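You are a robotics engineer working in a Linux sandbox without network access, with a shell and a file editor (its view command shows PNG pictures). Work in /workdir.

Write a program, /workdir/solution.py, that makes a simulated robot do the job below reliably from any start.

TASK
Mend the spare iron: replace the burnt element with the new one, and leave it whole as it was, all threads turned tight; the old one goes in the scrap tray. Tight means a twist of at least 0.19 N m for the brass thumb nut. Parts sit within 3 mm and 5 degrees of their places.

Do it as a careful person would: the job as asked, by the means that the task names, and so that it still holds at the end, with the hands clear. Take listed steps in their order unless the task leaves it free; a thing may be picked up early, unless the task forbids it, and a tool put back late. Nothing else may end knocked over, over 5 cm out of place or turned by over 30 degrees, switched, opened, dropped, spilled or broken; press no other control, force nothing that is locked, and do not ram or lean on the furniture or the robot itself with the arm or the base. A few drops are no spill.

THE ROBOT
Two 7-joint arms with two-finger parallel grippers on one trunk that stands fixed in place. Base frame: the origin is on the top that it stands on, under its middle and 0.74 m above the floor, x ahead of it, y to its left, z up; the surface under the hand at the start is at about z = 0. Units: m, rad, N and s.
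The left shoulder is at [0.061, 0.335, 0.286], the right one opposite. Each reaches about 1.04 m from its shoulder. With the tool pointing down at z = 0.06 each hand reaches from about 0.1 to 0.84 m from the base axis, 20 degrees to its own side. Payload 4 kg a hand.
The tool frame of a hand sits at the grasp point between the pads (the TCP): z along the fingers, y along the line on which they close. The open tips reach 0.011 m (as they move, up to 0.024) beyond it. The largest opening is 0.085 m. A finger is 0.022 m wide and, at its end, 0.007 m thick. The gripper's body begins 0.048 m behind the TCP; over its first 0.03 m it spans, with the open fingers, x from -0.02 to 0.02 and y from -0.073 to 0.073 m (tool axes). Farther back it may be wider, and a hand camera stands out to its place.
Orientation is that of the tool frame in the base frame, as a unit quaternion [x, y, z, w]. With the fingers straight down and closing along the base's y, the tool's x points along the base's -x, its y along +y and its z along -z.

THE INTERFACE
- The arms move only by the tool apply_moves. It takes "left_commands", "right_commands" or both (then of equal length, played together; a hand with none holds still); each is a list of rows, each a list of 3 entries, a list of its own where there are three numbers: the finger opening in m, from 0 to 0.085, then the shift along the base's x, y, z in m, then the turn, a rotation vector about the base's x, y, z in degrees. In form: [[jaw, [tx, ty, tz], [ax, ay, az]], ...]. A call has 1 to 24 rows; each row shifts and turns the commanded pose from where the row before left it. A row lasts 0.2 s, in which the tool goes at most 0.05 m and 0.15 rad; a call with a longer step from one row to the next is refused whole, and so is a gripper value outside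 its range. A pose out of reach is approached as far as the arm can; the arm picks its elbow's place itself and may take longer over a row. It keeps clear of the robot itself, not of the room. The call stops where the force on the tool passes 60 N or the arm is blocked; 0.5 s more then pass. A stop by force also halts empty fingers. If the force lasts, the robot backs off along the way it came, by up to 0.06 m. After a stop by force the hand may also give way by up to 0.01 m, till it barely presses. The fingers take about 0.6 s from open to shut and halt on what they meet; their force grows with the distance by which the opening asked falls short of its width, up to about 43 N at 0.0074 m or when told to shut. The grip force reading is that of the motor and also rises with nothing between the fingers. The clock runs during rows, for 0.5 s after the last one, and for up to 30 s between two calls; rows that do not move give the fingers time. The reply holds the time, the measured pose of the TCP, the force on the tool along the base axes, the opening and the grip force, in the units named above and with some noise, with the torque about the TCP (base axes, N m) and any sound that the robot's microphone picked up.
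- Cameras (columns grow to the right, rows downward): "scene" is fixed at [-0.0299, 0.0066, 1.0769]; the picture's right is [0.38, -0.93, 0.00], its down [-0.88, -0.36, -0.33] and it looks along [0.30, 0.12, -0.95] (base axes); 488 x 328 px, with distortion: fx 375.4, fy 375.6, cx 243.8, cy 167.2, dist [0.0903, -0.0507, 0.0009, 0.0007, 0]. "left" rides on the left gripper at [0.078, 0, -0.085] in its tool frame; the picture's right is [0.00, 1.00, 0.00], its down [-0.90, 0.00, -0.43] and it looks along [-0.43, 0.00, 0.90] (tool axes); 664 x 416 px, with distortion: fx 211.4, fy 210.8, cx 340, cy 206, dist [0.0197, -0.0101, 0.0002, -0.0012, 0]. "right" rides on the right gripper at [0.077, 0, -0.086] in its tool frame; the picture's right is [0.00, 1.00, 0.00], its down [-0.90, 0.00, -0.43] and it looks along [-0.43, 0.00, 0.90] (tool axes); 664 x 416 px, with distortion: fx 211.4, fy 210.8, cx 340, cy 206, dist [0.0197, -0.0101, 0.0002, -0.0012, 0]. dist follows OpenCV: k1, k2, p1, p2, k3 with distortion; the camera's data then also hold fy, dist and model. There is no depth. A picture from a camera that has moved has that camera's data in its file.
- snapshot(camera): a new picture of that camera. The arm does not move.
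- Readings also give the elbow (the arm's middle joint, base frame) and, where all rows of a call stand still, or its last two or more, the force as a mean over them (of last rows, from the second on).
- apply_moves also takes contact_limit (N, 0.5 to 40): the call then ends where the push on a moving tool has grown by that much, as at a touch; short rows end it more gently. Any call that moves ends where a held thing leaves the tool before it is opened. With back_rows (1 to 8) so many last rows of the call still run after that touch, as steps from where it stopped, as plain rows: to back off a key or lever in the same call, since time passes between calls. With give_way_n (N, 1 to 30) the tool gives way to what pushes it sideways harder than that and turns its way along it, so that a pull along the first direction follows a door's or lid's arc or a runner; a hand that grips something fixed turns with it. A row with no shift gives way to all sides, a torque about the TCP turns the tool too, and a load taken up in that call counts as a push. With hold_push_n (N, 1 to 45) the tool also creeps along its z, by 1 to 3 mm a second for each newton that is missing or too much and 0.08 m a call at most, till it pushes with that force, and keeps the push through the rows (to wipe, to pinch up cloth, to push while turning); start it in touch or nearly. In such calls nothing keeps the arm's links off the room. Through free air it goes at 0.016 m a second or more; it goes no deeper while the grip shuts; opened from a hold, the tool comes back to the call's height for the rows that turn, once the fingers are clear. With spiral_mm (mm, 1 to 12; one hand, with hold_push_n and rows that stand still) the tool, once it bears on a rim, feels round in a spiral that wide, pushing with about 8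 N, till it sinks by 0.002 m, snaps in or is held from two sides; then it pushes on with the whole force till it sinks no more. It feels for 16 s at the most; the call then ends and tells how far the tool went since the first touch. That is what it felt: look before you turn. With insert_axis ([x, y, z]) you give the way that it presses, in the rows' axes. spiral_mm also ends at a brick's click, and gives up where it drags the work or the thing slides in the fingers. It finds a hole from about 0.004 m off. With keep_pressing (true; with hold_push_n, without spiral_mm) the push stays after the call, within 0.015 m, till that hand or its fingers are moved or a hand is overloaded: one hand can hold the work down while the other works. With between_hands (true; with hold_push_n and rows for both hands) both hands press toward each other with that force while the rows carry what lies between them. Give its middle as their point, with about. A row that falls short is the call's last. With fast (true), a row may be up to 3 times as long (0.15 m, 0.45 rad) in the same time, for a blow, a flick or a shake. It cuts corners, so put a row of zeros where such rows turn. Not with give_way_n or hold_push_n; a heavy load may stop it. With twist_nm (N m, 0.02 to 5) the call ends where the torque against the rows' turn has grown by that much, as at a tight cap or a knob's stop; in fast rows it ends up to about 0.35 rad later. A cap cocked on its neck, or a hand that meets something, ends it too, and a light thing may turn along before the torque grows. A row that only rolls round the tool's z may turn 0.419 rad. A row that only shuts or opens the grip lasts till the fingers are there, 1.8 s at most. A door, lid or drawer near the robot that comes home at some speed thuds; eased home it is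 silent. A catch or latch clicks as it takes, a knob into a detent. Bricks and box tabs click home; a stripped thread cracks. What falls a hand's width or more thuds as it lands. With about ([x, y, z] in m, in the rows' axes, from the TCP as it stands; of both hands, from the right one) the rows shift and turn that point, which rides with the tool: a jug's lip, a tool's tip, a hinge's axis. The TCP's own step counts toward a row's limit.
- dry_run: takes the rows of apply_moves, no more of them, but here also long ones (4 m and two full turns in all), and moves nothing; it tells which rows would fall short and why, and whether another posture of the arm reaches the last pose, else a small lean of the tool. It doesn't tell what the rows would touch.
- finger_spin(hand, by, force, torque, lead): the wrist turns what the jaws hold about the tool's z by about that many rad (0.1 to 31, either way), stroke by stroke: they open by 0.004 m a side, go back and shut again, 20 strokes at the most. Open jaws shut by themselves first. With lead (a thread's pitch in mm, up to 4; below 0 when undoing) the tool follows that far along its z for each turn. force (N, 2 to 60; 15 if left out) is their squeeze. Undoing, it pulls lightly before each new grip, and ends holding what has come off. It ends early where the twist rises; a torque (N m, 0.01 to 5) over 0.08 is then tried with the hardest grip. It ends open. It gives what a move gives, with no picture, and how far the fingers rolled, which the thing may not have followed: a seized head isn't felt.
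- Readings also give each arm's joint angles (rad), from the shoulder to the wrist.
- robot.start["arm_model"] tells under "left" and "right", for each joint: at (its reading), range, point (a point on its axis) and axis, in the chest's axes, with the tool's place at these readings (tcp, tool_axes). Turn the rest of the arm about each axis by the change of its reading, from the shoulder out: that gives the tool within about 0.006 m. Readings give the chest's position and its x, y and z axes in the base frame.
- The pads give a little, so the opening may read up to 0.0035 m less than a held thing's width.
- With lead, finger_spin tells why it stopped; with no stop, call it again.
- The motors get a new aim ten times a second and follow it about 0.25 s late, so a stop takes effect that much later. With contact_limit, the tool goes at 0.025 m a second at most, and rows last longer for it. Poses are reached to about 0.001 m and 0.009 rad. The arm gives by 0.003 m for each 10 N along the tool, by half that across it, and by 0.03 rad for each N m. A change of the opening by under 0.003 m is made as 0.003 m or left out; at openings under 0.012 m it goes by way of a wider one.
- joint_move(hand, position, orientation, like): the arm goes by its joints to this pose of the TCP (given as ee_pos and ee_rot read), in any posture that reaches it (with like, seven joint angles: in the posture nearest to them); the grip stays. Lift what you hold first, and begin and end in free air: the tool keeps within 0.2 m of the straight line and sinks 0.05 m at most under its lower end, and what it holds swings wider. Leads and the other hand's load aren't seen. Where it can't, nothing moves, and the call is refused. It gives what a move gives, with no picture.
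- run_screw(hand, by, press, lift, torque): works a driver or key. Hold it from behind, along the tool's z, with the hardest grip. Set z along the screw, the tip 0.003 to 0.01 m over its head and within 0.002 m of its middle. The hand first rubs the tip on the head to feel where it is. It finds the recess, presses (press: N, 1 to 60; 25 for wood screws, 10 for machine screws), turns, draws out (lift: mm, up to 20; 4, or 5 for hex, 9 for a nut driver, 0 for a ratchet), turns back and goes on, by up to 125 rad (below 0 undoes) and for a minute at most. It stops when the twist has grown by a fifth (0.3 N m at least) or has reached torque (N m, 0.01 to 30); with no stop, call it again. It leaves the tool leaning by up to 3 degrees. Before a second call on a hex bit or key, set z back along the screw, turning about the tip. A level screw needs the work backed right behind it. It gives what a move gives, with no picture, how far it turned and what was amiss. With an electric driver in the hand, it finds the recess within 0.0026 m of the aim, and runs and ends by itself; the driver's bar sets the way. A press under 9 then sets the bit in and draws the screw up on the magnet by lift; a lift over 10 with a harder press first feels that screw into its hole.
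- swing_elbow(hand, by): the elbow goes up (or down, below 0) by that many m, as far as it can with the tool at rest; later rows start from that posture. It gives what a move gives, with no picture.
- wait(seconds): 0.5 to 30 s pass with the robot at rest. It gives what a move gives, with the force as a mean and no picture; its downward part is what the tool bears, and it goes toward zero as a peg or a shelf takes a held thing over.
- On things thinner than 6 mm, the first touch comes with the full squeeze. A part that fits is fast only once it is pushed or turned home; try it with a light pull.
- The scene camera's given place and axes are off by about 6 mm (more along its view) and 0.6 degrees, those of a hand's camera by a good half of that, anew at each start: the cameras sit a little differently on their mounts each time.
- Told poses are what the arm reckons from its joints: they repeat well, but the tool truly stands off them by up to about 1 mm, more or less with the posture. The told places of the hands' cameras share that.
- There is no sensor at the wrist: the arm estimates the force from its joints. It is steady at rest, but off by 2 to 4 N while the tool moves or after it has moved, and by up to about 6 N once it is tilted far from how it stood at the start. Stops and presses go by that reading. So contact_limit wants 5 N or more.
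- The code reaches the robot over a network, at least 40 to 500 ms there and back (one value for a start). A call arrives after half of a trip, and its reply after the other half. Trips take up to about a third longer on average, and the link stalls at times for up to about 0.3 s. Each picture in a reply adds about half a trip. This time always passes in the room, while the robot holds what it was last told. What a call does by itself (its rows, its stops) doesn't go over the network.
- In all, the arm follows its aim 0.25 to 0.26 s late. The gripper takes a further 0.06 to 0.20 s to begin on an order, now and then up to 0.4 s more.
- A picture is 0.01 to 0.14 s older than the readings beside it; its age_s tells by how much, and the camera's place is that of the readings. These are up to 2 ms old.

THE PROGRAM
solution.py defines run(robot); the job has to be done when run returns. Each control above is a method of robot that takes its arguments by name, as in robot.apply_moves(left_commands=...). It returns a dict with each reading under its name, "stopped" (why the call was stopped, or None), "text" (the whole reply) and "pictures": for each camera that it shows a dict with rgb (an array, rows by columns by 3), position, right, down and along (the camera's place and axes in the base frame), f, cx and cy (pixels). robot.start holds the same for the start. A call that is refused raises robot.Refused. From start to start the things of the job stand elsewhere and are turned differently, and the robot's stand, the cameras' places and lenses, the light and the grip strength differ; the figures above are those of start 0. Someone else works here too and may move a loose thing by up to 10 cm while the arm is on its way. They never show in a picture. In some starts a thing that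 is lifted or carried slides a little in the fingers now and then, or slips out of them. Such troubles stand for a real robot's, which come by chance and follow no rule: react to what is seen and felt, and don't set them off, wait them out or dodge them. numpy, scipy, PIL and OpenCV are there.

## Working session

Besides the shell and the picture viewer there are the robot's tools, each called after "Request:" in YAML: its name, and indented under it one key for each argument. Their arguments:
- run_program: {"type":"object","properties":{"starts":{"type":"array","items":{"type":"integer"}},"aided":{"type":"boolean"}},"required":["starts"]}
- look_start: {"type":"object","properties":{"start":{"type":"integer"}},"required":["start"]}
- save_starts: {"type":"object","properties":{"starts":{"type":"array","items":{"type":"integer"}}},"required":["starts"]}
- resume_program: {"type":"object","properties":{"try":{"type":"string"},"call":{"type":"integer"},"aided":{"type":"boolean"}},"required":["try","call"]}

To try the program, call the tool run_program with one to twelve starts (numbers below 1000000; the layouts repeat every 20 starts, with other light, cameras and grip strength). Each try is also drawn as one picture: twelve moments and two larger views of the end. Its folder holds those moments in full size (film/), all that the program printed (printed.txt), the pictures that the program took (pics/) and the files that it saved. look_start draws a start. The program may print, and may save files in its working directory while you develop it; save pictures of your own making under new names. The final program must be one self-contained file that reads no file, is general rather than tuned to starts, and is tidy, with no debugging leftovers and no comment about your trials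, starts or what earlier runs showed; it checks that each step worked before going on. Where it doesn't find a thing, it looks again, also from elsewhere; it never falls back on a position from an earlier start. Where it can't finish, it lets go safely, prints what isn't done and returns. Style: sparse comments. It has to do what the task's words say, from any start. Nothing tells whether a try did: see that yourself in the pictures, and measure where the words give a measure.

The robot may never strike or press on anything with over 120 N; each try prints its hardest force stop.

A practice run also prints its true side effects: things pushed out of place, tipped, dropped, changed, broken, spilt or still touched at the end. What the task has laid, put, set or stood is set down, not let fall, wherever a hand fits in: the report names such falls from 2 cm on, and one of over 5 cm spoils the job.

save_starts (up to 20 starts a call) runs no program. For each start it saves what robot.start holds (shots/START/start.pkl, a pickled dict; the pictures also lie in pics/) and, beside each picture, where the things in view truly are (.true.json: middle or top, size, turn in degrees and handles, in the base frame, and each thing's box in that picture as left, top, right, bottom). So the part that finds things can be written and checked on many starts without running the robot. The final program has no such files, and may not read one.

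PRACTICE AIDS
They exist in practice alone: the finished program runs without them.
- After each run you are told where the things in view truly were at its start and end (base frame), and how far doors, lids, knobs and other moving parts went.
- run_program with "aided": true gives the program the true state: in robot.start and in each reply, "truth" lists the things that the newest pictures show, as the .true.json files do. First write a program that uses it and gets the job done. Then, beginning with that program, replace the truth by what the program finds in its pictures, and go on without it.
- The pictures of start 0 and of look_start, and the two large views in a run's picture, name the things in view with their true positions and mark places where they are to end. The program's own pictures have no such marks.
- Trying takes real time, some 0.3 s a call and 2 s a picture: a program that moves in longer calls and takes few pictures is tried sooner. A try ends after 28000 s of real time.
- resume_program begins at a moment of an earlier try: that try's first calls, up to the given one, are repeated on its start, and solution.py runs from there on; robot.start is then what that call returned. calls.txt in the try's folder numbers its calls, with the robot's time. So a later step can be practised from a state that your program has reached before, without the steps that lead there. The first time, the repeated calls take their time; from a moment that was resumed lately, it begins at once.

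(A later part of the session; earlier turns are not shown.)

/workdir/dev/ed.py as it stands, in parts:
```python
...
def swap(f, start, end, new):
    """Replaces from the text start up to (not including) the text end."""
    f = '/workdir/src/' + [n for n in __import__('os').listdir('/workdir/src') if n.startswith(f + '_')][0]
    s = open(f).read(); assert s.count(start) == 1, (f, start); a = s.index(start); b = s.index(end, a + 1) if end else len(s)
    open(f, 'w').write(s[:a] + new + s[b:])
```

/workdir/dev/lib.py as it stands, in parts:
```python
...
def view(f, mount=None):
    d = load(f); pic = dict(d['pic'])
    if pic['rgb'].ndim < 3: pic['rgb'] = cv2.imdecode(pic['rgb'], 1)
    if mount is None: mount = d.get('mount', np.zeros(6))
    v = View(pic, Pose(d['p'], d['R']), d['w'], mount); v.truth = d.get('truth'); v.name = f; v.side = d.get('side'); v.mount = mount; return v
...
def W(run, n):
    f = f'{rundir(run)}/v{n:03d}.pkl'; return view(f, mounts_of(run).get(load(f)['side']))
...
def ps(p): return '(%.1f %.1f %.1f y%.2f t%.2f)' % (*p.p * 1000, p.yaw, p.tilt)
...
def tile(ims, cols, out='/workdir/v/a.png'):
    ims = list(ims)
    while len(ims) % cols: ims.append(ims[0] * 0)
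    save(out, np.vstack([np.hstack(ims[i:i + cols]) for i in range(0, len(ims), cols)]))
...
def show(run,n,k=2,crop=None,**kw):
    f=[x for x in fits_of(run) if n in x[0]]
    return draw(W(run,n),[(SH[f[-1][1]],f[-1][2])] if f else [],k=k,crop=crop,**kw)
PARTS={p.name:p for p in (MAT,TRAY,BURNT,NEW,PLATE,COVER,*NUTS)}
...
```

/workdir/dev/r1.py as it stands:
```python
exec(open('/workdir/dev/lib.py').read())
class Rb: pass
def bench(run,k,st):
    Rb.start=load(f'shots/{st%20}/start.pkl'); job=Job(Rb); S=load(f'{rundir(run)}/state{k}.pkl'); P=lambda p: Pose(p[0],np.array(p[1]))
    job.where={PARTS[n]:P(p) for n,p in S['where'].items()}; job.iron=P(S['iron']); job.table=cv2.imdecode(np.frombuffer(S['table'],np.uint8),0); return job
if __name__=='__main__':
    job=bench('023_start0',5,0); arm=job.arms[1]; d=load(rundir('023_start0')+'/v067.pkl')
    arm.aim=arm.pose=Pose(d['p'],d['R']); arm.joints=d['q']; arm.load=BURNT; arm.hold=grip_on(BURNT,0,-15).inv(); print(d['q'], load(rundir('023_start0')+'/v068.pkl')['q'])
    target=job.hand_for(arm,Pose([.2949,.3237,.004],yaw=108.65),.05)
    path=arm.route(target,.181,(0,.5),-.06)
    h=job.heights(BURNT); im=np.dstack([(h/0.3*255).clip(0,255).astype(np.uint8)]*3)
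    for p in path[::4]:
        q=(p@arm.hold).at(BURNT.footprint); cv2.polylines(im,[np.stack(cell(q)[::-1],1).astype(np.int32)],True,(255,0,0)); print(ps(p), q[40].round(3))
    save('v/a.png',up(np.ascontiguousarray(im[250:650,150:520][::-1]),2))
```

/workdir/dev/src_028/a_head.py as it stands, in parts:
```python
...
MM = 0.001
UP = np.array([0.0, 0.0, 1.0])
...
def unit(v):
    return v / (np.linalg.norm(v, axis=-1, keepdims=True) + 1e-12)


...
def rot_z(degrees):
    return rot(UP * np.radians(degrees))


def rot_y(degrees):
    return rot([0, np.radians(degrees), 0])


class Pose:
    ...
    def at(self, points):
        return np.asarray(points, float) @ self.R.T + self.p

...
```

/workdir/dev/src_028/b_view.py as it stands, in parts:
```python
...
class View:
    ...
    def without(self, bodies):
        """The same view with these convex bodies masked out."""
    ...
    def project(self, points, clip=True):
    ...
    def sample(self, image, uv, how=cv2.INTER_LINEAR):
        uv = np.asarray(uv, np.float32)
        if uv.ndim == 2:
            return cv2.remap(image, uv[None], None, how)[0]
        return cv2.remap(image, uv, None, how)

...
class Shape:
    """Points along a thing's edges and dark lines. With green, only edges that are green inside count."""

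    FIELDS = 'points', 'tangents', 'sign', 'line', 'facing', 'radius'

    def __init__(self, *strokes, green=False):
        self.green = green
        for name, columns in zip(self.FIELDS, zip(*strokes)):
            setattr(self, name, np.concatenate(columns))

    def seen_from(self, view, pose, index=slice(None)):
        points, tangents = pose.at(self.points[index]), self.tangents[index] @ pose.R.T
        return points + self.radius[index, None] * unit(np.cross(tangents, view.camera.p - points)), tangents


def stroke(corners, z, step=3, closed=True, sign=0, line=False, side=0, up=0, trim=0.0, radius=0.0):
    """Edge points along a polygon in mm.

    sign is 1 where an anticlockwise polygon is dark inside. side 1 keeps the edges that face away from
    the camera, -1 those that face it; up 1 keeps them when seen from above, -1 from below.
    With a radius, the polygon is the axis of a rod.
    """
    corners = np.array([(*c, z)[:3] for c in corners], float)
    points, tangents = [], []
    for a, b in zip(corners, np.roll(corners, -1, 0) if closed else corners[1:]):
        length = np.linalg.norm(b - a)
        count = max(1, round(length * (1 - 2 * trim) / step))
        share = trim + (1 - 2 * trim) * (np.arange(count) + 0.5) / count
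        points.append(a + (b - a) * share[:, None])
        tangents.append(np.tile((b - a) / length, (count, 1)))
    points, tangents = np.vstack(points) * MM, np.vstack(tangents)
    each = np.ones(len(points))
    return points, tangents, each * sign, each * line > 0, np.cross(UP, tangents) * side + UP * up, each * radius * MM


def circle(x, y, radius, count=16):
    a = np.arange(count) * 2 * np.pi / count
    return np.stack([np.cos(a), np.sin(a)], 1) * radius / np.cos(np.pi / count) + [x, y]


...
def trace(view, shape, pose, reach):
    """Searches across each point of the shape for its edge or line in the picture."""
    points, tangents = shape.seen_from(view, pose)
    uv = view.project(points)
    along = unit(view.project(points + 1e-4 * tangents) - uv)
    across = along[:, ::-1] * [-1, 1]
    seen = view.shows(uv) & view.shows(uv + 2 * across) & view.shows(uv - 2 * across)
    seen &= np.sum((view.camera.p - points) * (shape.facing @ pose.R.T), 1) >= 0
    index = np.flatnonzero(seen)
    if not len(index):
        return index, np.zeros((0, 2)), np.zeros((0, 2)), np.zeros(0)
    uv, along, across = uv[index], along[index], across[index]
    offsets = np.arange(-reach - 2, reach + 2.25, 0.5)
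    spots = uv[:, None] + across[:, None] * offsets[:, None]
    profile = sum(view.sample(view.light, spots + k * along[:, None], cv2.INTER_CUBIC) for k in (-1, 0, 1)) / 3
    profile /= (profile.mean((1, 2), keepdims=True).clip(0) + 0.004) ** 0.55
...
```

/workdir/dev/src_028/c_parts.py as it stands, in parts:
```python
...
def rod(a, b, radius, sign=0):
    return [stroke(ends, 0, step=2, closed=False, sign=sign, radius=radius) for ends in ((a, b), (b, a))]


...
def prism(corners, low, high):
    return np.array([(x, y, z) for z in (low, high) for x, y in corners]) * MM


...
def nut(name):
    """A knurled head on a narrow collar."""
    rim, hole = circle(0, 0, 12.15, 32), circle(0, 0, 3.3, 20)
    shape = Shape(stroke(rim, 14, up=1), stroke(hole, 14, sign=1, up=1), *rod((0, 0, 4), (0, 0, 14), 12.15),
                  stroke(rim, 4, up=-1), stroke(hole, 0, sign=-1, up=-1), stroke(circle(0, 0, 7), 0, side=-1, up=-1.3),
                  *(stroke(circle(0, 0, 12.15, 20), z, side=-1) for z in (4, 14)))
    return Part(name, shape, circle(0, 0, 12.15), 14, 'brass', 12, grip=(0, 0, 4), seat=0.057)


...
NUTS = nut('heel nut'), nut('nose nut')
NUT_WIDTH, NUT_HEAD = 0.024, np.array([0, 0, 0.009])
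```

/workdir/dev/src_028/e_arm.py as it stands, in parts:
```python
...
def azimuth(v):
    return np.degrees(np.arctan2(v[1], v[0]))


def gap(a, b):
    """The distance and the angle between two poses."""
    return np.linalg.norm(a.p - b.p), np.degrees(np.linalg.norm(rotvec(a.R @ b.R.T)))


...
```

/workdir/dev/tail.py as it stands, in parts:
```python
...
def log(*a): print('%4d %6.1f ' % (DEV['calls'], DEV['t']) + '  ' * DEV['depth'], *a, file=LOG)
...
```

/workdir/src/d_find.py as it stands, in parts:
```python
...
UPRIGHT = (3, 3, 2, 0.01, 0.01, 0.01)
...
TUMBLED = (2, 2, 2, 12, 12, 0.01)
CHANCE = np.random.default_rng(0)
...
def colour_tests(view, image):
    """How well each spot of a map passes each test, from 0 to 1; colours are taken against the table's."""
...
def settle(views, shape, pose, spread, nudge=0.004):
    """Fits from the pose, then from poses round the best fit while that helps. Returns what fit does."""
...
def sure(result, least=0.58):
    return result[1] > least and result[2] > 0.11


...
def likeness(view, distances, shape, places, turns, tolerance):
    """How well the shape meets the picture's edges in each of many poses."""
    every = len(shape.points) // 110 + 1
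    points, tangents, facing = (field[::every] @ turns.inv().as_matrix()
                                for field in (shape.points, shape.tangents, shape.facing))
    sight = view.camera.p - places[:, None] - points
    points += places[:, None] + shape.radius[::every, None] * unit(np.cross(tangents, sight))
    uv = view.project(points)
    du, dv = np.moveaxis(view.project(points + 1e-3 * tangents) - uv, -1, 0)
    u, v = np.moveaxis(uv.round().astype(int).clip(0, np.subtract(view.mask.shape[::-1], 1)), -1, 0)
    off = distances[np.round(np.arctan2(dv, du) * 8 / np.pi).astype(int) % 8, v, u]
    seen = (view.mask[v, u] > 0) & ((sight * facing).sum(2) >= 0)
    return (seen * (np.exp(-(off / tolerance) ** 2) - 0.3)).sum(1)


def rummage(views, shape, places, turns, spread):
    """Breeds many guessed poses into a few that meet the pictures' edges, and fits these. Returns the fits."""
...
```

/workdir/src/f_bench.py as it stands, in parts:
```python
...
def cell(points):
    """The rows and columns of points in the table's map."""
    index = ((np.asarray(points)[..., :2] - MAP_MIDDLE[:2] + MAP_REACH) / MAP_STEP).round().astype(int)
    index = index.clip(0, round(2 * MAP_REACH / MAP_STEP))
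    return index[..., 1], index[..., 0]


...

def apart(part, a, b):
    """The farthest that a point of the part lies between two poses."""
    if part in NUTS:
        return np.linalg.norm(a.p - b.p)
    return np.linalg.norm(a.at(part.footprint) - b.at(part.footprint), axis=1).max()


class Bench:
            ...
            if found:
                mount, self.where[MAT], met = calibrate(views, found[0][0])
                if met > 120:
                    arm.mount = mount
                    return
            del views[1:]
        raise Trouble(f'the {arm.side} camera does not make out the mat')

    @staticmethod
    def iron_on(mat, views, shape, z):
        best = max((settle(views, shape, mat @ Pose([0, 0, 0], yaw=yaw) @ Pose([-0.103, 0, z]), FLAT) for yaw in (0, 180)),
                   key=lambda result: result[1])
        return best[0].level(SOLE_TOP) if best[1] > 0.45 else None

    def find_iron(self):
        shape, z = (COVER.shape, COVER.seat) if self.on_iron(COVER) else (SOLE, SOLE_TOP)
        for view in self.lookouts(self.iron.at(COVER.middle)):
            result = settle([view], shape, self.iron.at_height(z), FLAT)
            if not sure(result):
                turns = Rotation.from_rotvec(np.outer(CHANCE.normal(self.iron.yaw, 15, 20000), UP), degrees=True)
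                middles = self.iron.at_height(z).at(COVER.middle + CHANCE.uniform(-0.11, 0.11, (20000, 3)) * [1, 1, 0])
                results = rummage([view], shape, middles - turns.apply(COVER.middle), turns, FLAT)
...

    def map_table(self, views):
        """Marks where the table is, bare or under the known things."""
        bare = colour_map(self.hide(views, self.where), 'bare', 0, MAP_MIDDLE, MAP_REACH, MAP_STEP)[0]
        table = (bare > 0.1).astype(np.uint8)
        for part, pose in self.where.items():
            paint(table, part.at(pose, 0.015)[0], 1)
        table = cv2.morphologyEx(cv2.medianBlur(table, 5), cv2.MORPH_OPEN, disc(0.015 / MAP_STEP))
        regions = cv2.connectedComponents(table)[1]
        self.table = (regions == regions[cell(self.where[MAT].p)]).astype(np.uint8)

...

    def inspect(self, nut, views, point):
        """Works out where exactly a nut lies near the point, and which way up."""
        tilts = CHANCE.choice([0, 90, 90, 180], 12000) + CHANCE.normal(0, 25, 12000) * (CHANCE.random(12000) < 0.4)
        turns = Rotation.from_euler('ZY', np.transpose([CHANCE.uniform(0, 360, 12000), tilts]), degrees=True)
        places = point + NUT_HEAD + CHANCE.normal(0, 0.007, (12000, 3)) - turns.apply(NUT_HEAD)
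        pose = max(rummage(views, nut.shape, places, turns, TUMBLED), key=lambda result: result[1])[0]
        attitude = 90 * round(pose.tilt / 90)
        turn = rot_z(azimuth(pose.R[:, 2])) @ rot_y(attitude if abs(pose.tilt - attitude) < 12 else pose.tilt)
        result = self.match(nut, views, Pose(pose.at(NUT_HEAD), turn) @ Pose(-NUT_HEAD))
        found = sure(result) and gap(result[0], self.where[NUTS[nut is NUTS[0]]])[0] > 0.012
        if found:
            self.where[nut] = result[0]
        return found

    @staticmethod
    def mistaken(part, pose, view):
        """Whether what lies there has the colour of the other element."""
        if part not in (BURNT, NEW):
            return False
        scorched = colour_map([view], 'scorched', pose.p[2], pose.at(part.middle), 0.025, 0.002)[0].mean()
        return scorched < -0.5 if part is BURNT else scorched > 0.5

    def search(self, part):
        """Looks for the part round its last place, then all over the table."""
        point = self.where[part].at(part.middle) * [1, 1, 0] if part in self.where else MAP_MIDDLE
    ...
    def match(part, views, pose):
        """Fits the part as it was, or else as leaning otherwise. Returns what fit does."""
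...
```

View /workdir/runs/031_start45/film.png

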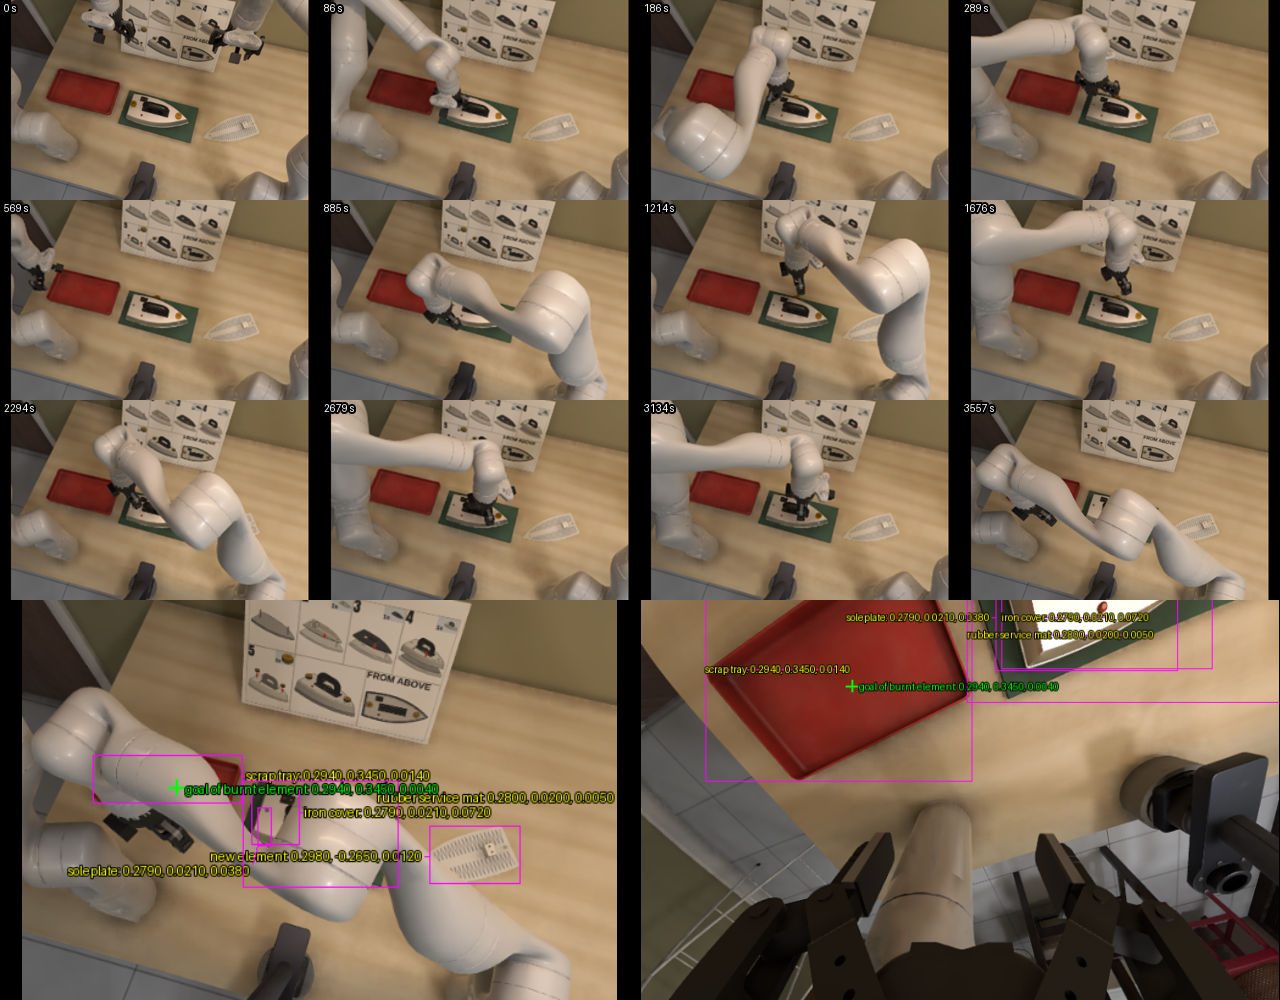

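```bash
cd /workdir/dev && cat > t1.py <<'E'
from lib import *
run='031_start45'; ims=[]
for n in (21,22,23,24,25,26,30,31,32):
    v=W(run,n); t=[t for t in v.truth if 'nut' in t['name'] and 'tilt' in t]; print(n,[(x['centre'],x['tilt'],x['yaw']) for x in t])
    u,w=v.project(np.array([0.347,0.045,0.018])).round().astype(int); u=int(np.clip(u,50,614)); w=int(np.clip(w,50,366))
    ims.append(show(run,n,k=5,crop=(u-50,w-50,u+50,w+50),gam=0.7))
tile(ims,3)
E
python t1.py; grep -c inspect ../runs/031_start45/log.txt; grep -E "inspect|settle" ../runs/031_start45/log.txt | grep -B1 -E "inspect.*\[0\.3[1-5][0-9]* +0\.0[345]" | grep settle | cut -c1-150 | head -30; grep -B6 TROUBLE ../runs/031_start45/log.txt | cut -c1-250 | sed -n '8,30p'
```

```text
21 [([0.349, 0.046, 0.022], 90, -84.0), ([0.28, -0.058, 0.064], 0, -90.0)]
22 [([0.349, 0.046, 0.022], 90, -84.0), ([0.28, -0.058, 0.064], 0, -90.0)]
23 [([0.349, 0.046, 0.022], 90, -84.0), ([0.28, -0.058, 0.064], 0, -90.0)]
24 [([0.349, 0.046, 0.022], 90, -84.0), ([0.28, -0.058, 0.064], 0, -90.0)]
25 [([0.349, 0.046, 0.022], 90, -84.0), ([0.28, -0.058, 0.064], 0, -90.0)]
26 [([0.349, 0.046, 0.022], 90, -84.0), ([0.28, -0.058, 0.064], 0, -90.0)]
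30 [([0.349, 0.046, 0.022], 90, -84.0), ([0.28, -0.058, 0.064], 0, -90.0)]
31 [([0.349, 0.046, 0.022], 90, -84.0), ([0.28, -0.058, 0.064], 0, -90.0)]
32 [([0.349, 0.046, 0.022], 90, -84.0), ([0.28, -0.058, 0.064], 0, -90.0)]
108
 105  234.9        settle [v24 v25 v26] heel nut (355.1 46.7 21.3 y-172.87 t90.00) d [-0.9  0.4 -1.6] [ 0.  0. -0.] met 0.48 vis 0.53
 125  283.7        settle [v30 v31 v32] heel nut (339.3 45.4 50.3 y177.24 t90.00) d [ 3.5  4.8 -0.1] [ 0. -0. -0.] met 0.43 vis 0.52
 136  308.3        settle [v34 v35 v36] heel nut (337.0 45.2 21.4 y7.18 t90.00) d [-0.8  0.7  1.9] [0. 0. 0.] met 0.39 vis 0.52
 171  396.2        settle [v44 v45 v46] heel nut (347.4 40.1 14.9 y176.08 t76.97) d [ 0.  -0.4  0. ] [-0. -0.  0.] met 0.40 vis 0.30
 205  472.9        settle [v54 v55 v56] heel nut (356.3 47.4 22.2 y-174.57 t90.00) d [-0.   0.2 -1.5] [ 0.  0. -0.] met 0.48 vis 0.52
 239  559.8        settle [v64 v65 v66] heel nut (355.3 46.7 21.3 y-174.06 t90.00) d [-0.4 -0.1 -1.5] [ 0.  0. -0.] met 0.48 vis 0.52
 272  640.2        settle [v74 v75 v76] heel nut (342.5 44.7 15.3 y0.05 t90.00) d [-0.3  0.1  0. ] [-0.  0.  0.] met 0.41 vis 0.53
 326  782.6        settle [v87 v88 v89] heel nut (356.2 47.3 22.9 y-174.50 t90.00) d [-0.   0.  -0.1] [-0.  0.  0.] met 0.49 vis 0.52
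 360  871.6        settle [v97 v98 v99] heel nut (355.2 46.3 21.1 y-175.37 t90.00) d [0.1 0.1 0.4] [0. 0. 0.] met 0.51 vis 0.52
 397  968.6        settle [v107 v108 v109] heel nut (355.1 46.7 20.9 y-174.59 t90.00) d [-0.  -0.  -0.1] [ 0.  0. -0.] met 0.50 vis 0.52
 433 1054.5        settle [v117 v118 v119] heel nut (356.2 47.0 22.1 y-173.12 t90.00) d [ 0.6  0.8 -1.4] [ 0. -0. -0.] met 0.52 vis 0.52
 466 1136.5        settle [v127 v128 v129] heel nut (355.0 47.1 21.7 y-172.65 t90.00) d [15.8 -1.3  1. ] [ 0.  0. -0.] met 0.49 vis 0.52
 504 1229.3        settle [v137 v138 v139] heel nut (342.1 44.3 14.7 y-0.46 t90.00) d [-0.5 -0.4 -0.3] [-0.  0.  0.] met 0.41 vis 0.53
 559 1372.3        settle [v150 v151 v152] heel nut (346.8 43.9 11.8 y176.29 t75.57) d [ 8.6  1.7 -0. ] [-0.  0.  0.] met 0.58 vis 0.51
 588 1447.1        settle [v160 v161 v162] heel nut (361.8 46.9 28.1 y-179.62 t90.00) d [-2.3  0.   0.7] [ 0. -0. -0.] met 0.40 vis 0.52
 619 1531.0        settle [v170 v171 v172] heel nut (337.0 44.8 20.5 y6.33 t90.00) d [ 5.7 -2.1  0.8] [0. 0. 0.] met 0.44 vis 0.53
 650 1603.1        settle [v180 v181 v182] heel nut (336.7 45.3 21.7 y8.72 t90.00) d [-1.4  0.4  1.8] [0. 0. 0.] met 0.36 vis 0.53
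 683 1682.5        settle [v190 v191 v192] heel nut (355.2 46.9 21.2 y-173.22 t90.00) d [-0.2 -0.  -1.4] [ 0.  0. -0.] met 0.50 vis 0.52
 719 1772.3        settle [v200 v201 v202] heel nut (347.1 44.4 14.7 y176.74 t75.88) d [ 0.7  2.9 -0. ] [-0.  0.  0.] met 0.52 vis 0.40
 770 1910.3        settle [v213 v214 v215] heel nut (343.6 46.8 29.0 y1.33 t90.00) d [-3.7  0.3 -0.9] [ 0.  0. -0.] met 0.43 vis 0.52
 804 1997.3        settle [v223 v224 v225] heel nut (355.2 46.4 21.5 y-176.91 t90.00) d [-0.6  0.2  0.9] [-0.  0.  0.] met 0.48 vis 0.52
 841 2092.7        settle [v233 v234 v235] heel nut (354.2 47.2 8.5 y175.20 t105.02) d [0.1 0.1 0. ] [-0.  0.  0.] met 0.52 vis 0.53
 877 2178.4        settle [v243 v244 v245] heel nut (356.0 47.1 22.3 y-173.61 t90.00) d [-0.1  0.2 -0.4] [-0. -0.  0.] met 0.50 vis 0.52
 910 2258.9        settle [v253 v254 v255] heel nut (355.1 46.9 21.4 y-173.19 t90.00) d [-0.5 -0.1 -1.5] [0. 0. 0.] met 0.47 vis 0.52
 945 2343.5        settle [v263 v264 v265] heel nut (342.1 43.9 15.6 y-0.16 t90.00) d [-1.3 -0.  -0.1] [-0.  0.  0.] met 0.44 vis 0.53
 999 2485.7        settle [v276 v277 v278] heel nut (350.2 44.1 18.9 y177.29 t115.92) d [0.2 0.1 0. ] [ 0.  0. -0.] met 0.52 vis 0.51
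1032 2570.1        settle [v286 v287 v288] heel nut (333.1 47.4 30.3 y-3.94 t103.77) d [ 0.8 -0.3  0. ] [-0. -0.  0.] met 0.51 vis 0.46
1066 2661.8        settle [v296 v297 v298] heel nut (355.1 46.9 21.2 y-172.75 t90.00) d [-0.9  0.3 -1.8] [0. 0. 0.] met 0.45 vis 0.52
1097 2735.1        settle [v306 v307 v308] heel nut (354.6 42.6 14.5 y173.96 t107.11) d [0.8 0.5 0. ] [-0.  0.  0.] met 0.53 vis 0.53
1129 2809.7        settle [v316 v317 v318] heel nut (355.2 46.8 21.0 y-172.05 t90.00) d [-0.3  0.4 -1.8] [0. 0. 0.] met 0.45 vis 0.52
```

View /workdir/v/a.png

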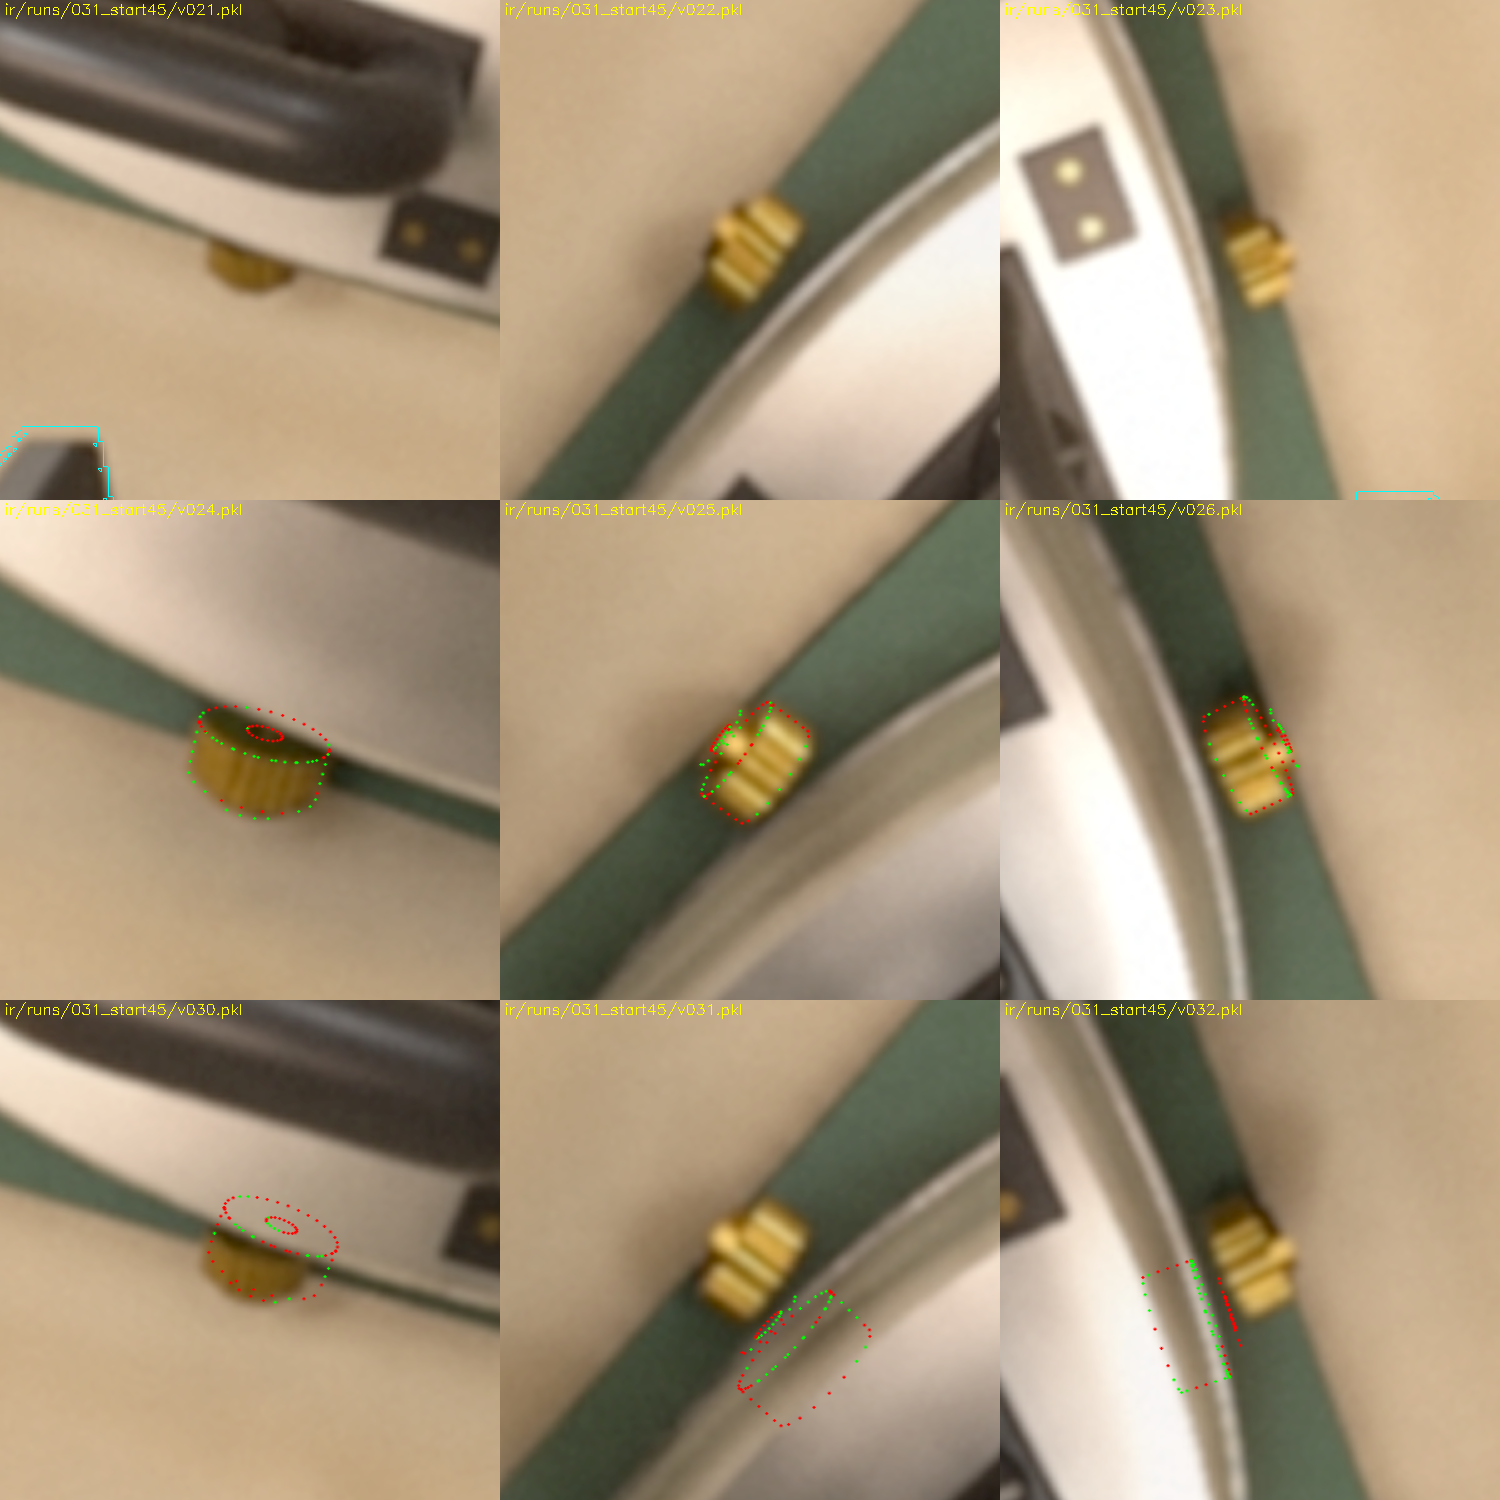

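```bash
cd /workdir && grep -B7 "TROUBLE the right" runs/031_start45/log.txt | cut -c1-260 | head -18
cat > dev/n9.py <<'E'
"""replays the nut inspections of aided runs against the truth: n9.py RUNGLOB"""
exec(open('/workdir/dev/r1.py').read().split("if __name__")[0])
import re,time,collections
from multiprocessing import Pool
cv2.setNumThreads(1)
cases=[]
for f in sorted(f for g in sys.argv[1].split(',') for f in glob.glob(f'runs/{g}*/log.txt')):
    run=f.split('/')[1]; own=[]
    for l in open(f):
        if m:=re.search(r'===== (\d+)',l): k=int(m[1])
        if m:=re.search(r'inspect (\w+ nut) \[(.*?)\] \[(.*?)\] -> (\w+)',l): own.append((run,k,m[1],[int(x[1:]) for x in m[2].split()],np.array(m[3].split(),float),m[4]))
    cases+=own[:14]
def one(c):
    run,k,name,ns,pt,was=c; job=bench(run,k,int(run.split('start')[1])); nut=PARTS[name]; other=job.where[NUTS[nut is NUTS[0]]]
    vs=[W(run,n) for n in ns]; T=[t for v in vs for t in v.truth or [] if 'nut' in t['name'] and 'tilt' in t and np.linalg.norm(t['centre']-pt-[0,0,.008])<0.03 and np.linalg.norm(t['centre']-other.p)>0.012]
    last={}; match=job.match
    def m(*a): last['r']=match(*a); return last['r']
    job.match=m; ok=job.inspect(nut,vs,pt); p,met,vis=last['r']
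    if not T: return ('false' if ok else 'none'),met,'%s v%d %s %.2f'%(run,ns[0],ps(p),met)
    e=np.linalg.norm(p.at([0,0,.007])-T[0]['centre'])*1e3; good=e<3.5 and abs(p.tilt-T[0]['tilt'])<15
    return (('right' if good else 'WRONG') if ok else 'missed' if good else 'lost'),met,'%s v%d truth %s t%d | %s e%.1f met %.2f vis %.2f'%(run,ns[0],T[0]['centre'],T[0]['tilt'],ps(p),e,met,vis)
if len(sys.argv)>2: exec(open(sys.argv[2]).read())
with Pool(2) as p: R=p.map(one,cases,1)
print(collections.Counter(r[0] for r in R),'right met',np.percentile([r[1] for r in R if r[0]=='right'],[0,10,50]).round(2),'none met',np.percentile([r[1] for r in R if r[0]=='none']or[0],[50,90,100]).round(2))
for r in R:
    if r[0] not in('right','none'): print(r[0],r[2])
E
export OMP_NUM_THREADS=1 OPENBLAS_NUM_THREADS=1; time python dev/n9.py 02,031
```

```text
Counter({'right': 51, 'none': 10, 'missed': 3, 'false': 1, 'lost': 1, 'WRONG': 1}) right met [0.62 0.73 0.83] none met [0.44 0.53 0.55]
false 026_start0 v67 (528.1 -224.8 14.0 y16.02 t180.00) 0.87
missed 031_start45 v24 truth [0.349, 0.046, 0.022] t90 | (355.1 46.8 21.4 y-171.87 t90.00) e1.0 met 0.47 vis 0.53
missed 031_start45 v34 truth [0.349, 0.046, 0.022] t90 | (355.1 46.9 21.3 y-174.76 t90.00) e1.1 met 0.47 vis 0.52
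lost 031_start45 v44 truth [0.349, 0.046, 0.022] t90 | (350.5 46.9 27.6 y176.34 t76.59) e9.0 met 0.49 vis 0.41
WRONG 031_start45 v54 truth [0.349, 0.046, 0.022] t90 | (350.6 46.6 27.3 y176.80 t76.65) e8.7 met 0.58 vis 0.40
missed 031_start45 v64 truth [0.349, 0.046, 0.022] t90 | (355.4 46.6 21.2 y-174.40 t90.00) e1.0 met 0.48 vis 0.52
real	1m11.684s
user	2m2.091s
sys	0m14.607s
```

```bash
cd /workdir && python - <<'E'
import sys; sys.path.insert(0,'dev'); from ed import *
sub('b',"FIELDS = 'points', 'tangents', 'sign', 'line', 'facing', 'radius'","FIELDS = 'points', 'tangents', 'sign', 'line', 'facing', 'slant', 'radius'")
sub('b','def stroke(corners, z, step=3, closed=True, sign=0, line=False, side=0, up=0, trim=0.0, radius=0.0):','def stroke(corners, z, step=3, closed=True, sign=0, line=False, side=0, up=0, slant=0.0, trim=0.0, radius=0.0):')
sub('b','''up 1 keeps them when seen from above, -1 from below.
    With a radius''','''up 1 keeps them when seen from above, -1 from below, and more
    steeply than the slant. With a radius''')
sub('b','''    return points, tangents, each * sign, each * line > 0, np.cross(UP, tangents) * side + UP * up, each * radius * MM
''','''    facing = np.cross(UP, tangents) * side + UP * up
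    return points, tangents, each * sign, each * line > 0, facing, each * slant, each * radius * MM
''')
sub('b','np.sum((view.camera.p - points) * (shape.facing @ pose.R.T), 1) >= 0','np.sum(unit(view.camera.p - points) * (shape.facing @ pose.R.T), 1) >= shape.slant')
sub('d','((sight * facing).sum(2) >= 0)','((unit(sight) * facing).sum(2) >= shape.slant[::every])')
sub('c','''    shape = Shape(stroke(rim, 14, up=1), stroke(hole, 14, sign=1, up=1), *rod((0, 0, 4), (0, 0, 14), 12.15),
                  stroke(rim, 4, up=-1), stroke(hole, 0, sign=-1, up=-1), stroke(circle(0, 0, 7), 0, side=-1, up=-1.3),
''','''    shape = Shape(stroke(rim, 14, up=1, slant=0.25), stroke(hole, 14, sign=1, up=1, slant=0.3),
                  stroke(rim, 4, up=-1, slant=0.25), stroke(hole, 0, sign=-1, up=-1, slant=0.3),
                  *rod((0, 0, 4), (0, 0, 14), 12.15), stroke(circle(0, 0, 7), 0, side=-1, up=-1.3),
''')
sub('f','''    @staticmethod
    def match(part, views, pose):
        """Fits the part as it was, or else as leaning otherwise. Returns what fit does."""
        if part in NUTS:
            return settle(views, part.shape, pose, UPRIGHT)
''','''    def match(self, part, views, pose):
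        """Fits the part as it was, or else as leaning otherwise. Returns what fit does."""
        if part in NUTS:
            return settle(self.below(views, part, pose.at(NUT_HEAD)[2] + 0.012), part.shape, pose, UPRIGHT)
''')
sub('f','''    def map_table(self''','''    def below(self, views, nut, z):
        """The views with all that rises above z masked out, since it may hide the nut."""
        bodies = [body for part, pose in self.where.items() if part is not nut for body in part.at(pose)]
        return [view.without(body.clip([-1, -1, z], 1) for body in bodies if body[:, 2].max() > z) for view in views]

    def map_table(self''')
sub('f','''        pose = max(rummage(views, nut.shape, places, turns, TUMBLED), key=lambda result: result[1])[0]
''','''        results = rummage(self.below(views, nut, point[2] + 0.03), nut.shape, places, turns, TUMBLED)
        pose = max(results, key=lambda result: result[1])[0]
''')
E
export OMP_NUM_THREADS=1 OPENBLAS_NUM_THREADS=1; time python dev/n9.py 02,031
```

```text
Counter({'right': 43, 'lost': 13, 'none': 10, 'false': 1}) right met [0.62 0.79 0.85] none met [0.42 0.69 0.75]
lost 026_start0 v58 truth [0.508, -0.246, 0.013] t90 | (511.4 -246.0 18.6 y107.69 t156.89) e3.7 met 0.51 vis 0.56
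false 026_start0 v67 (528.1 -224.8 13.9 y118.72 t180.00) 0.86
lost 026_start0 v77 truth [0.503, -0.24, 0.013] t90 | (504.7 -237.3 12.9 y-70.87 t160.40) e7.1 met 0.52 vis 0.56
lost 026_start10 v40 truth [0.241, -0.133, 0.022] t90 | (240.7 -129.7 29.9 y-74.51 t180.00) e3.4 met 0.44 vis 0.55
lost 026_start5 v132 truth [0.507, 0.348, 0.013] t90 | (509.6 346.6 20.6 y112.61 t153.64) e2.4 met 0.49 vis 0.56
lost 026_start7 v39 truth [0.421, -0.581, 0.012] t90 | (424.9 -581.5 -5.2 y-74.27 t0.00) e10.9 met 0.50 vis 0.47
lost 027_start26 v44 truth [0.401, -0.097, 0.012] t90 | (402.6 -91.4 7.1 y14.54 t180.00) e13.3 met 0.48 vis 0.56
lost 027_start34 v49 truth [0.345, -0.175, 0.012] t90 | (346.0 -176.2 15.2 y-84.57 t180.00) e4.1 met 0.57 vis 0.56
lost 027_start39 v24 truth [0.37, 0.007, 0.013] t90 | (381.6 8.5 21.1 y-1.15 t180.00) e11.8 met 0.45 vis 0.56
lost 031_start45 v24 truth [0.349, 0.046, 0.022] t90 | (347.0 40.4 27.2 y111.86 t147.31) e4.1 met 0.45 vis 0.43
lost 031_start45 v34 truth [0.349, 0.046, 0.022] t90 | (342.9 41.0 9.5 y99.47 t129.08) e18.3 met 0.55 vis 0.31
lost 031_start45 v44 truth [0.349, 0.046, 0.022] t90 | (344.2 44.3 14.4 y108.66 t148.34) e14.9 met 0.51 vis 0.32
lost 031_start45 v54 truth [0.349, 0.046, 0.022] t90 | (344.4 35.9 18.0 y95.10 t140.52) e12.0 met 0.52 vis 0.33
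lost 031_start45 v64 truth [0.349, 0.046, 0.022] t90 | (343.9 41.5 21.7 y43.61 t134.17) e5.5 met 0.49 vis 0.42
real	1m17.315s
user	2m10.097s
sys	0m14.806s
```

```bash
cd /workdir && python - <<'E'
import sys; sys.path.insert(0,'dev'); from ed import *
sub('d','((unit(sight) * facing).sum(2) >= shape.slant[::every])','((sight * facing).sum(2) >= 0)')
E
sed -i "s/if r\[0\] not in('right','none'): print/if r[0] not in('right','none') or (r[1]>0.5 if r[0]=='none' else r[1]<0.7): print/" dev/n9.py
export OMP_NUM_THREADS=1 OPENBLAS_NUM_THREADS=1; time python dev/n9.py 02,031
```

```text
Counter({'right': 52, 'none': 10, 'WRONG': 2, 'false': 1, 'missed': 1, 'lost': 1}) right met [0.62 0.73 0.85] none met [0.42 0.78 0.88]
false 026_start0 v67 (528.1 -224.8 14.0 y16.02 t180.00) 0.87
right 026_start10 v51 truth [0.436, -0.174, 0.007] t0 | (435.8 -172.8 1.0 y-6.26 t0.00) e1.6 met 0.62 vis 0.47
none 026_start7 v24 (272.7 43.6 18.1 y-3.92 t90.00) 0.88
right 027_start21 v38 truth [0.24, -0.246, 0.016] t0 | (239.2 -246.2 10.2 y19.08 t0.00) e1.5 met 0.62 vis 0.47
right 031_start45 v24 truth [0.349, 0.046, 0.022] t90 | (355.2 46.5 21.2 y-173.98 t90.00) e1.1 met 0.64 vis 0.18
missed 031_start45 v34 truth [0.349, 0.046, 0.022] t90 | (355.1 47.3 21.4 y-172.51 t90.00) e1.1 met 0.56 vis 0.19
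lost 031_start45 v44 truth [0.349, 0.046, 0.022] t90 | (334.5 43.4 17.0 y4.55 t103.89) e10.4 met 0.55 vis 0.14
none 031_start45 v47 (274.4 5.6 44.8 y-179.24 t117.67) 0.77
WRONG 031_start45 v54 truth [0.349, 0.046, 0.022] t90 | (331.4 38.6 26.0 y-5.59 t103.95) e13.7 met 0.64 vis 0.12
none 031_start45 v57 (258.1 20.3 36.9 y0.42 t61.40) 0.53
WRONG 031_start45 v64 truth [0.349, 0.046, 0.022] t90 | (354.0 44.6 12.9 y-172.04 t90.00) e9.6 met 0.58 vis 0.17
real	1m10.985s
user	1m58.575s
sys	0m14.998s
```

```bash
cd /workdir && python - <<'E'
import sys; sys.path.insert(0,'dev'); from ed import *
sub('f','''    def match(self, part, views, pose):
        """Fits the part as it was, or else as leaning otherwise. Returns what fit does."""
        if part in NUTS:
            return settle(self.below(views, part, pose.at(NUT_HEAD)[2] + 0.012), part.shape, pose, UPRIGHT)
''','''    @staticmethod
    def match(part, views, pose):
        """Fits the part as it was, or else as leaning otherwise. Returns what fit does."""
        if part in NUTS:
            return settle(views, part.shape, pose, UPRIGHT)
''')
swap('f','    def below(self','    def map_table(self','')
swap('f','    def inspect(self','    @staticmethod\n    def mistaken','''    def inspect(self, nut, views, point):
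        """Works out where exactly a nut lies near the point, and which way up."""
        def merit(result):
            inside = result[0].at(NUT_INSIDE)
            return result[1] + 0.5 * np.mean([view.sample(image, view.project(inside)) for view, image in zip(views, brass)])

        heights = self.heights(nut)
        clear = [view for view in views if in_sight(heights, view.camera.p, point + 0.02 * UP)]
        views = clear if len(clear) > 1 else views
        brass = [colour_tests(view, view.rgb.astype(np.float32))['brass'].astype(np.float32) for view in views]
        tilts = CHANCE.choice([0, 90, 90, 180], 12000) + CHANCE.normal(0, 25, 12000) * (CHANCE.random(12000) < 0.4)
        turns = Rotation.from_euler('ZY', np.transpose([CHANCE.uniform(0, 360, 12000), tilts]), degrees=True)
        places = point + NUT_HEAD + CHANCE.normal(0, 0.007, (12000, 3)) - turns.apply(NUT_HEAD)
        pose = max(rummage(views, nut.shape, places, turns, TUMBLED), key=merit)[0]
        attitude = 90 * round(pose.tilt / 90)
        turn = rot_z(azimuth(pose.R[:, 2])) @ rot_y(attitude if abs(pose.tilt - attitude) < 12 else pose.tilt)
        result = self.match(nut, views, Pose(pose.at(NUT_HEAD), turn) @ Pose(-NUT_HEAD))
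        self.dbg = merit(result), len(views)
        found = sure(result) and gap(result[0], self.where[NUTS[nut is NUTS[0]]])[0] > 0.012
        if found:
            self.where[nut] = result[0]
        return found

''')
sub('f','''def apart(part''','''def in_sight(heights, eye, point):
    ray = np.linspace(point, eye, 60)
    return np.all(heights[cell(ray)] < ray[:, 2])


def apart(part''')
sub('c','''NUT_WIDTH, NUT_HEAD = 0.024, np.array([0, 0, 0.009])
''','''NUT_WIDTH, NUT_HEAD, NUT_INSIDE = 0.024, np.array([0, 0, 0.009]), prism(circle(0, 0, 10), 6, 12)
''')
E
sed -i "s/'%s v%d %s %.2f'%(run,ns\[0\],ps(p),met)/'%s v%d %s %.2f'%(run,ns[0],ps(p),met)+' brass %.2f n%d'%(2*(job.dbg[0]-met),job.dbg[1])/; s/ps(p),e,met,vis)$/ps(p),e,met,vis)+' brass %.2f n%d'%(2*(job.dbg[0]-met),job.dbg[1])/; s/or (r\[1\]>0.5 if r\[0\]=='none' else r\[1\]<0.7)/or (r[1]>0.3 if r[0]=='none' else r[1]<0.76)/" dev/n9.py
export OMP_NUM_THREADS=1 OPENBLAS_NUM_THREADS=1; time python dev/n9.py 02,031
```

```text
Counter({'right': 52, 'none': 10, 'lost': 3, 'false': 1, 'WRONG': 1}) right met [0.62 0.73 0.84] none met [0.39 0.49 0.53]
false 026_start0 v67 (528.1 -224.8 14.0 y16.02 t180.00) 0.87 brass 1.00 n3
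right 026_start10 v51 truth [0.436, -0.174, 0.007] t0 | (435.8 -172.8 1.0 y-6.26 t0.00) e1.6 met 0.62 vis 0.47 brass 0.99 n3
right 026_start5 v80 truth [0.3, -0.099, 0.021] t149 | (301.8 -101.6 27.4 y143.95 t150.04) e1.1 met 0.71 vis 0.56 brass 0.93 n3
none 026_start7 v24 (270.2 44.0 8.1 y-4.10 t90.00) 0.53 brass 0.00 n2
right 026_start7 v27 truth [0.267, 0.045, 0.064] t180 | (267.2 44.5 72.0 y133.02 t180.00) e1.1 met 0.76 vis 0.56 brass 0.87 n3
right 027_start21 v38 truth [0.24, -0.246, 0.016] t0 | (239.2 -246.2 10.2 y34.67 t0.00) e1.5 met 0.65 vis 0.47 brass 1.00 n3
right 027_start39 v24 truth [0.37, 0.007, 0.013] t90 | (363.5 6.3 13.4 y0.10 t90.00) e1.0 met 0.73 vis 0.32 brass 0.96 n3
right 027_start39 v45 truth [0.444, -0.132, 0.007] t180 | (444.0 -133.0 14.6 y-52.52 t180.00) e1.2 met 0.70 vis 0.56 brass 0.88 n3
right 031_start45 v24 truth [0.349, 0.046, 0.022] t90 | (354.9 46.5 19.9 y-172.73 t90.00) e2.4 met 0.67 vis 0.23 brass 1.00 n2
none 031_start45 v27 (373.8 256.4 19.8 y178.47 t106.65) 0.42 brass 0.00 n3
none 031_start45 v30 (328.0 40.8 60.0 y-6.52 t90.00) 0.36 brass 0.16 n3
lost 031_start45 v34 truth [0.349, 0.046, 0.022] t90 | (336.5 44.0 16.9 y5.59 t90.00) e7.6 met 0.49 vis 0.21 brass 1.00 n2
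none 031_start45 v40 (204.3 -38.1 2.3 y179.76 t90.00) 0.40 brass 0.00 n3
lost 031_start45 v44 truth [0.349, 0.046, 0.022] t90 | (332.8 43.5 13.7 y-1.90 t105.93) e14.2 met 0.57 vis 0.22 brass 0.87 n2
none 031_start45 v47 (269.7 -8.8 35.6 y-177.86 t77.68) 0.46 brass 0.00 n3
none 031_start45 v50 (193.5 -34.0 11.0 y0.92 t90.00) 0.38 brass 0.00 n3
lost 031_start45 v54 truth [0.349, 0.046, 0.022] t90 | (334.2 44.2 21.1 y5.89 t110.20) e8.9 met 0.56 vis 0.23 brass 0.93 n2
none 031_start45 v60 (242.0 -229.0 4.4 y-75.85 t25.12) 0.36 brass 0.00 n3
WRONG 031_start45 v64 truth [0.349, 0.046, 0.022] t90 | (354.5 45.8 16.5 y-172.43 t90.00) e5.8 met 0.60 vis 0.23 brass 0.99 n2
none 031_start45 v67 (245.0 477.9 10.8 y-88.76 t77.95) 0.49 brass 0.00 n3
real	1m14.569s
user	1m57.914s
sys	0m15.065s
```

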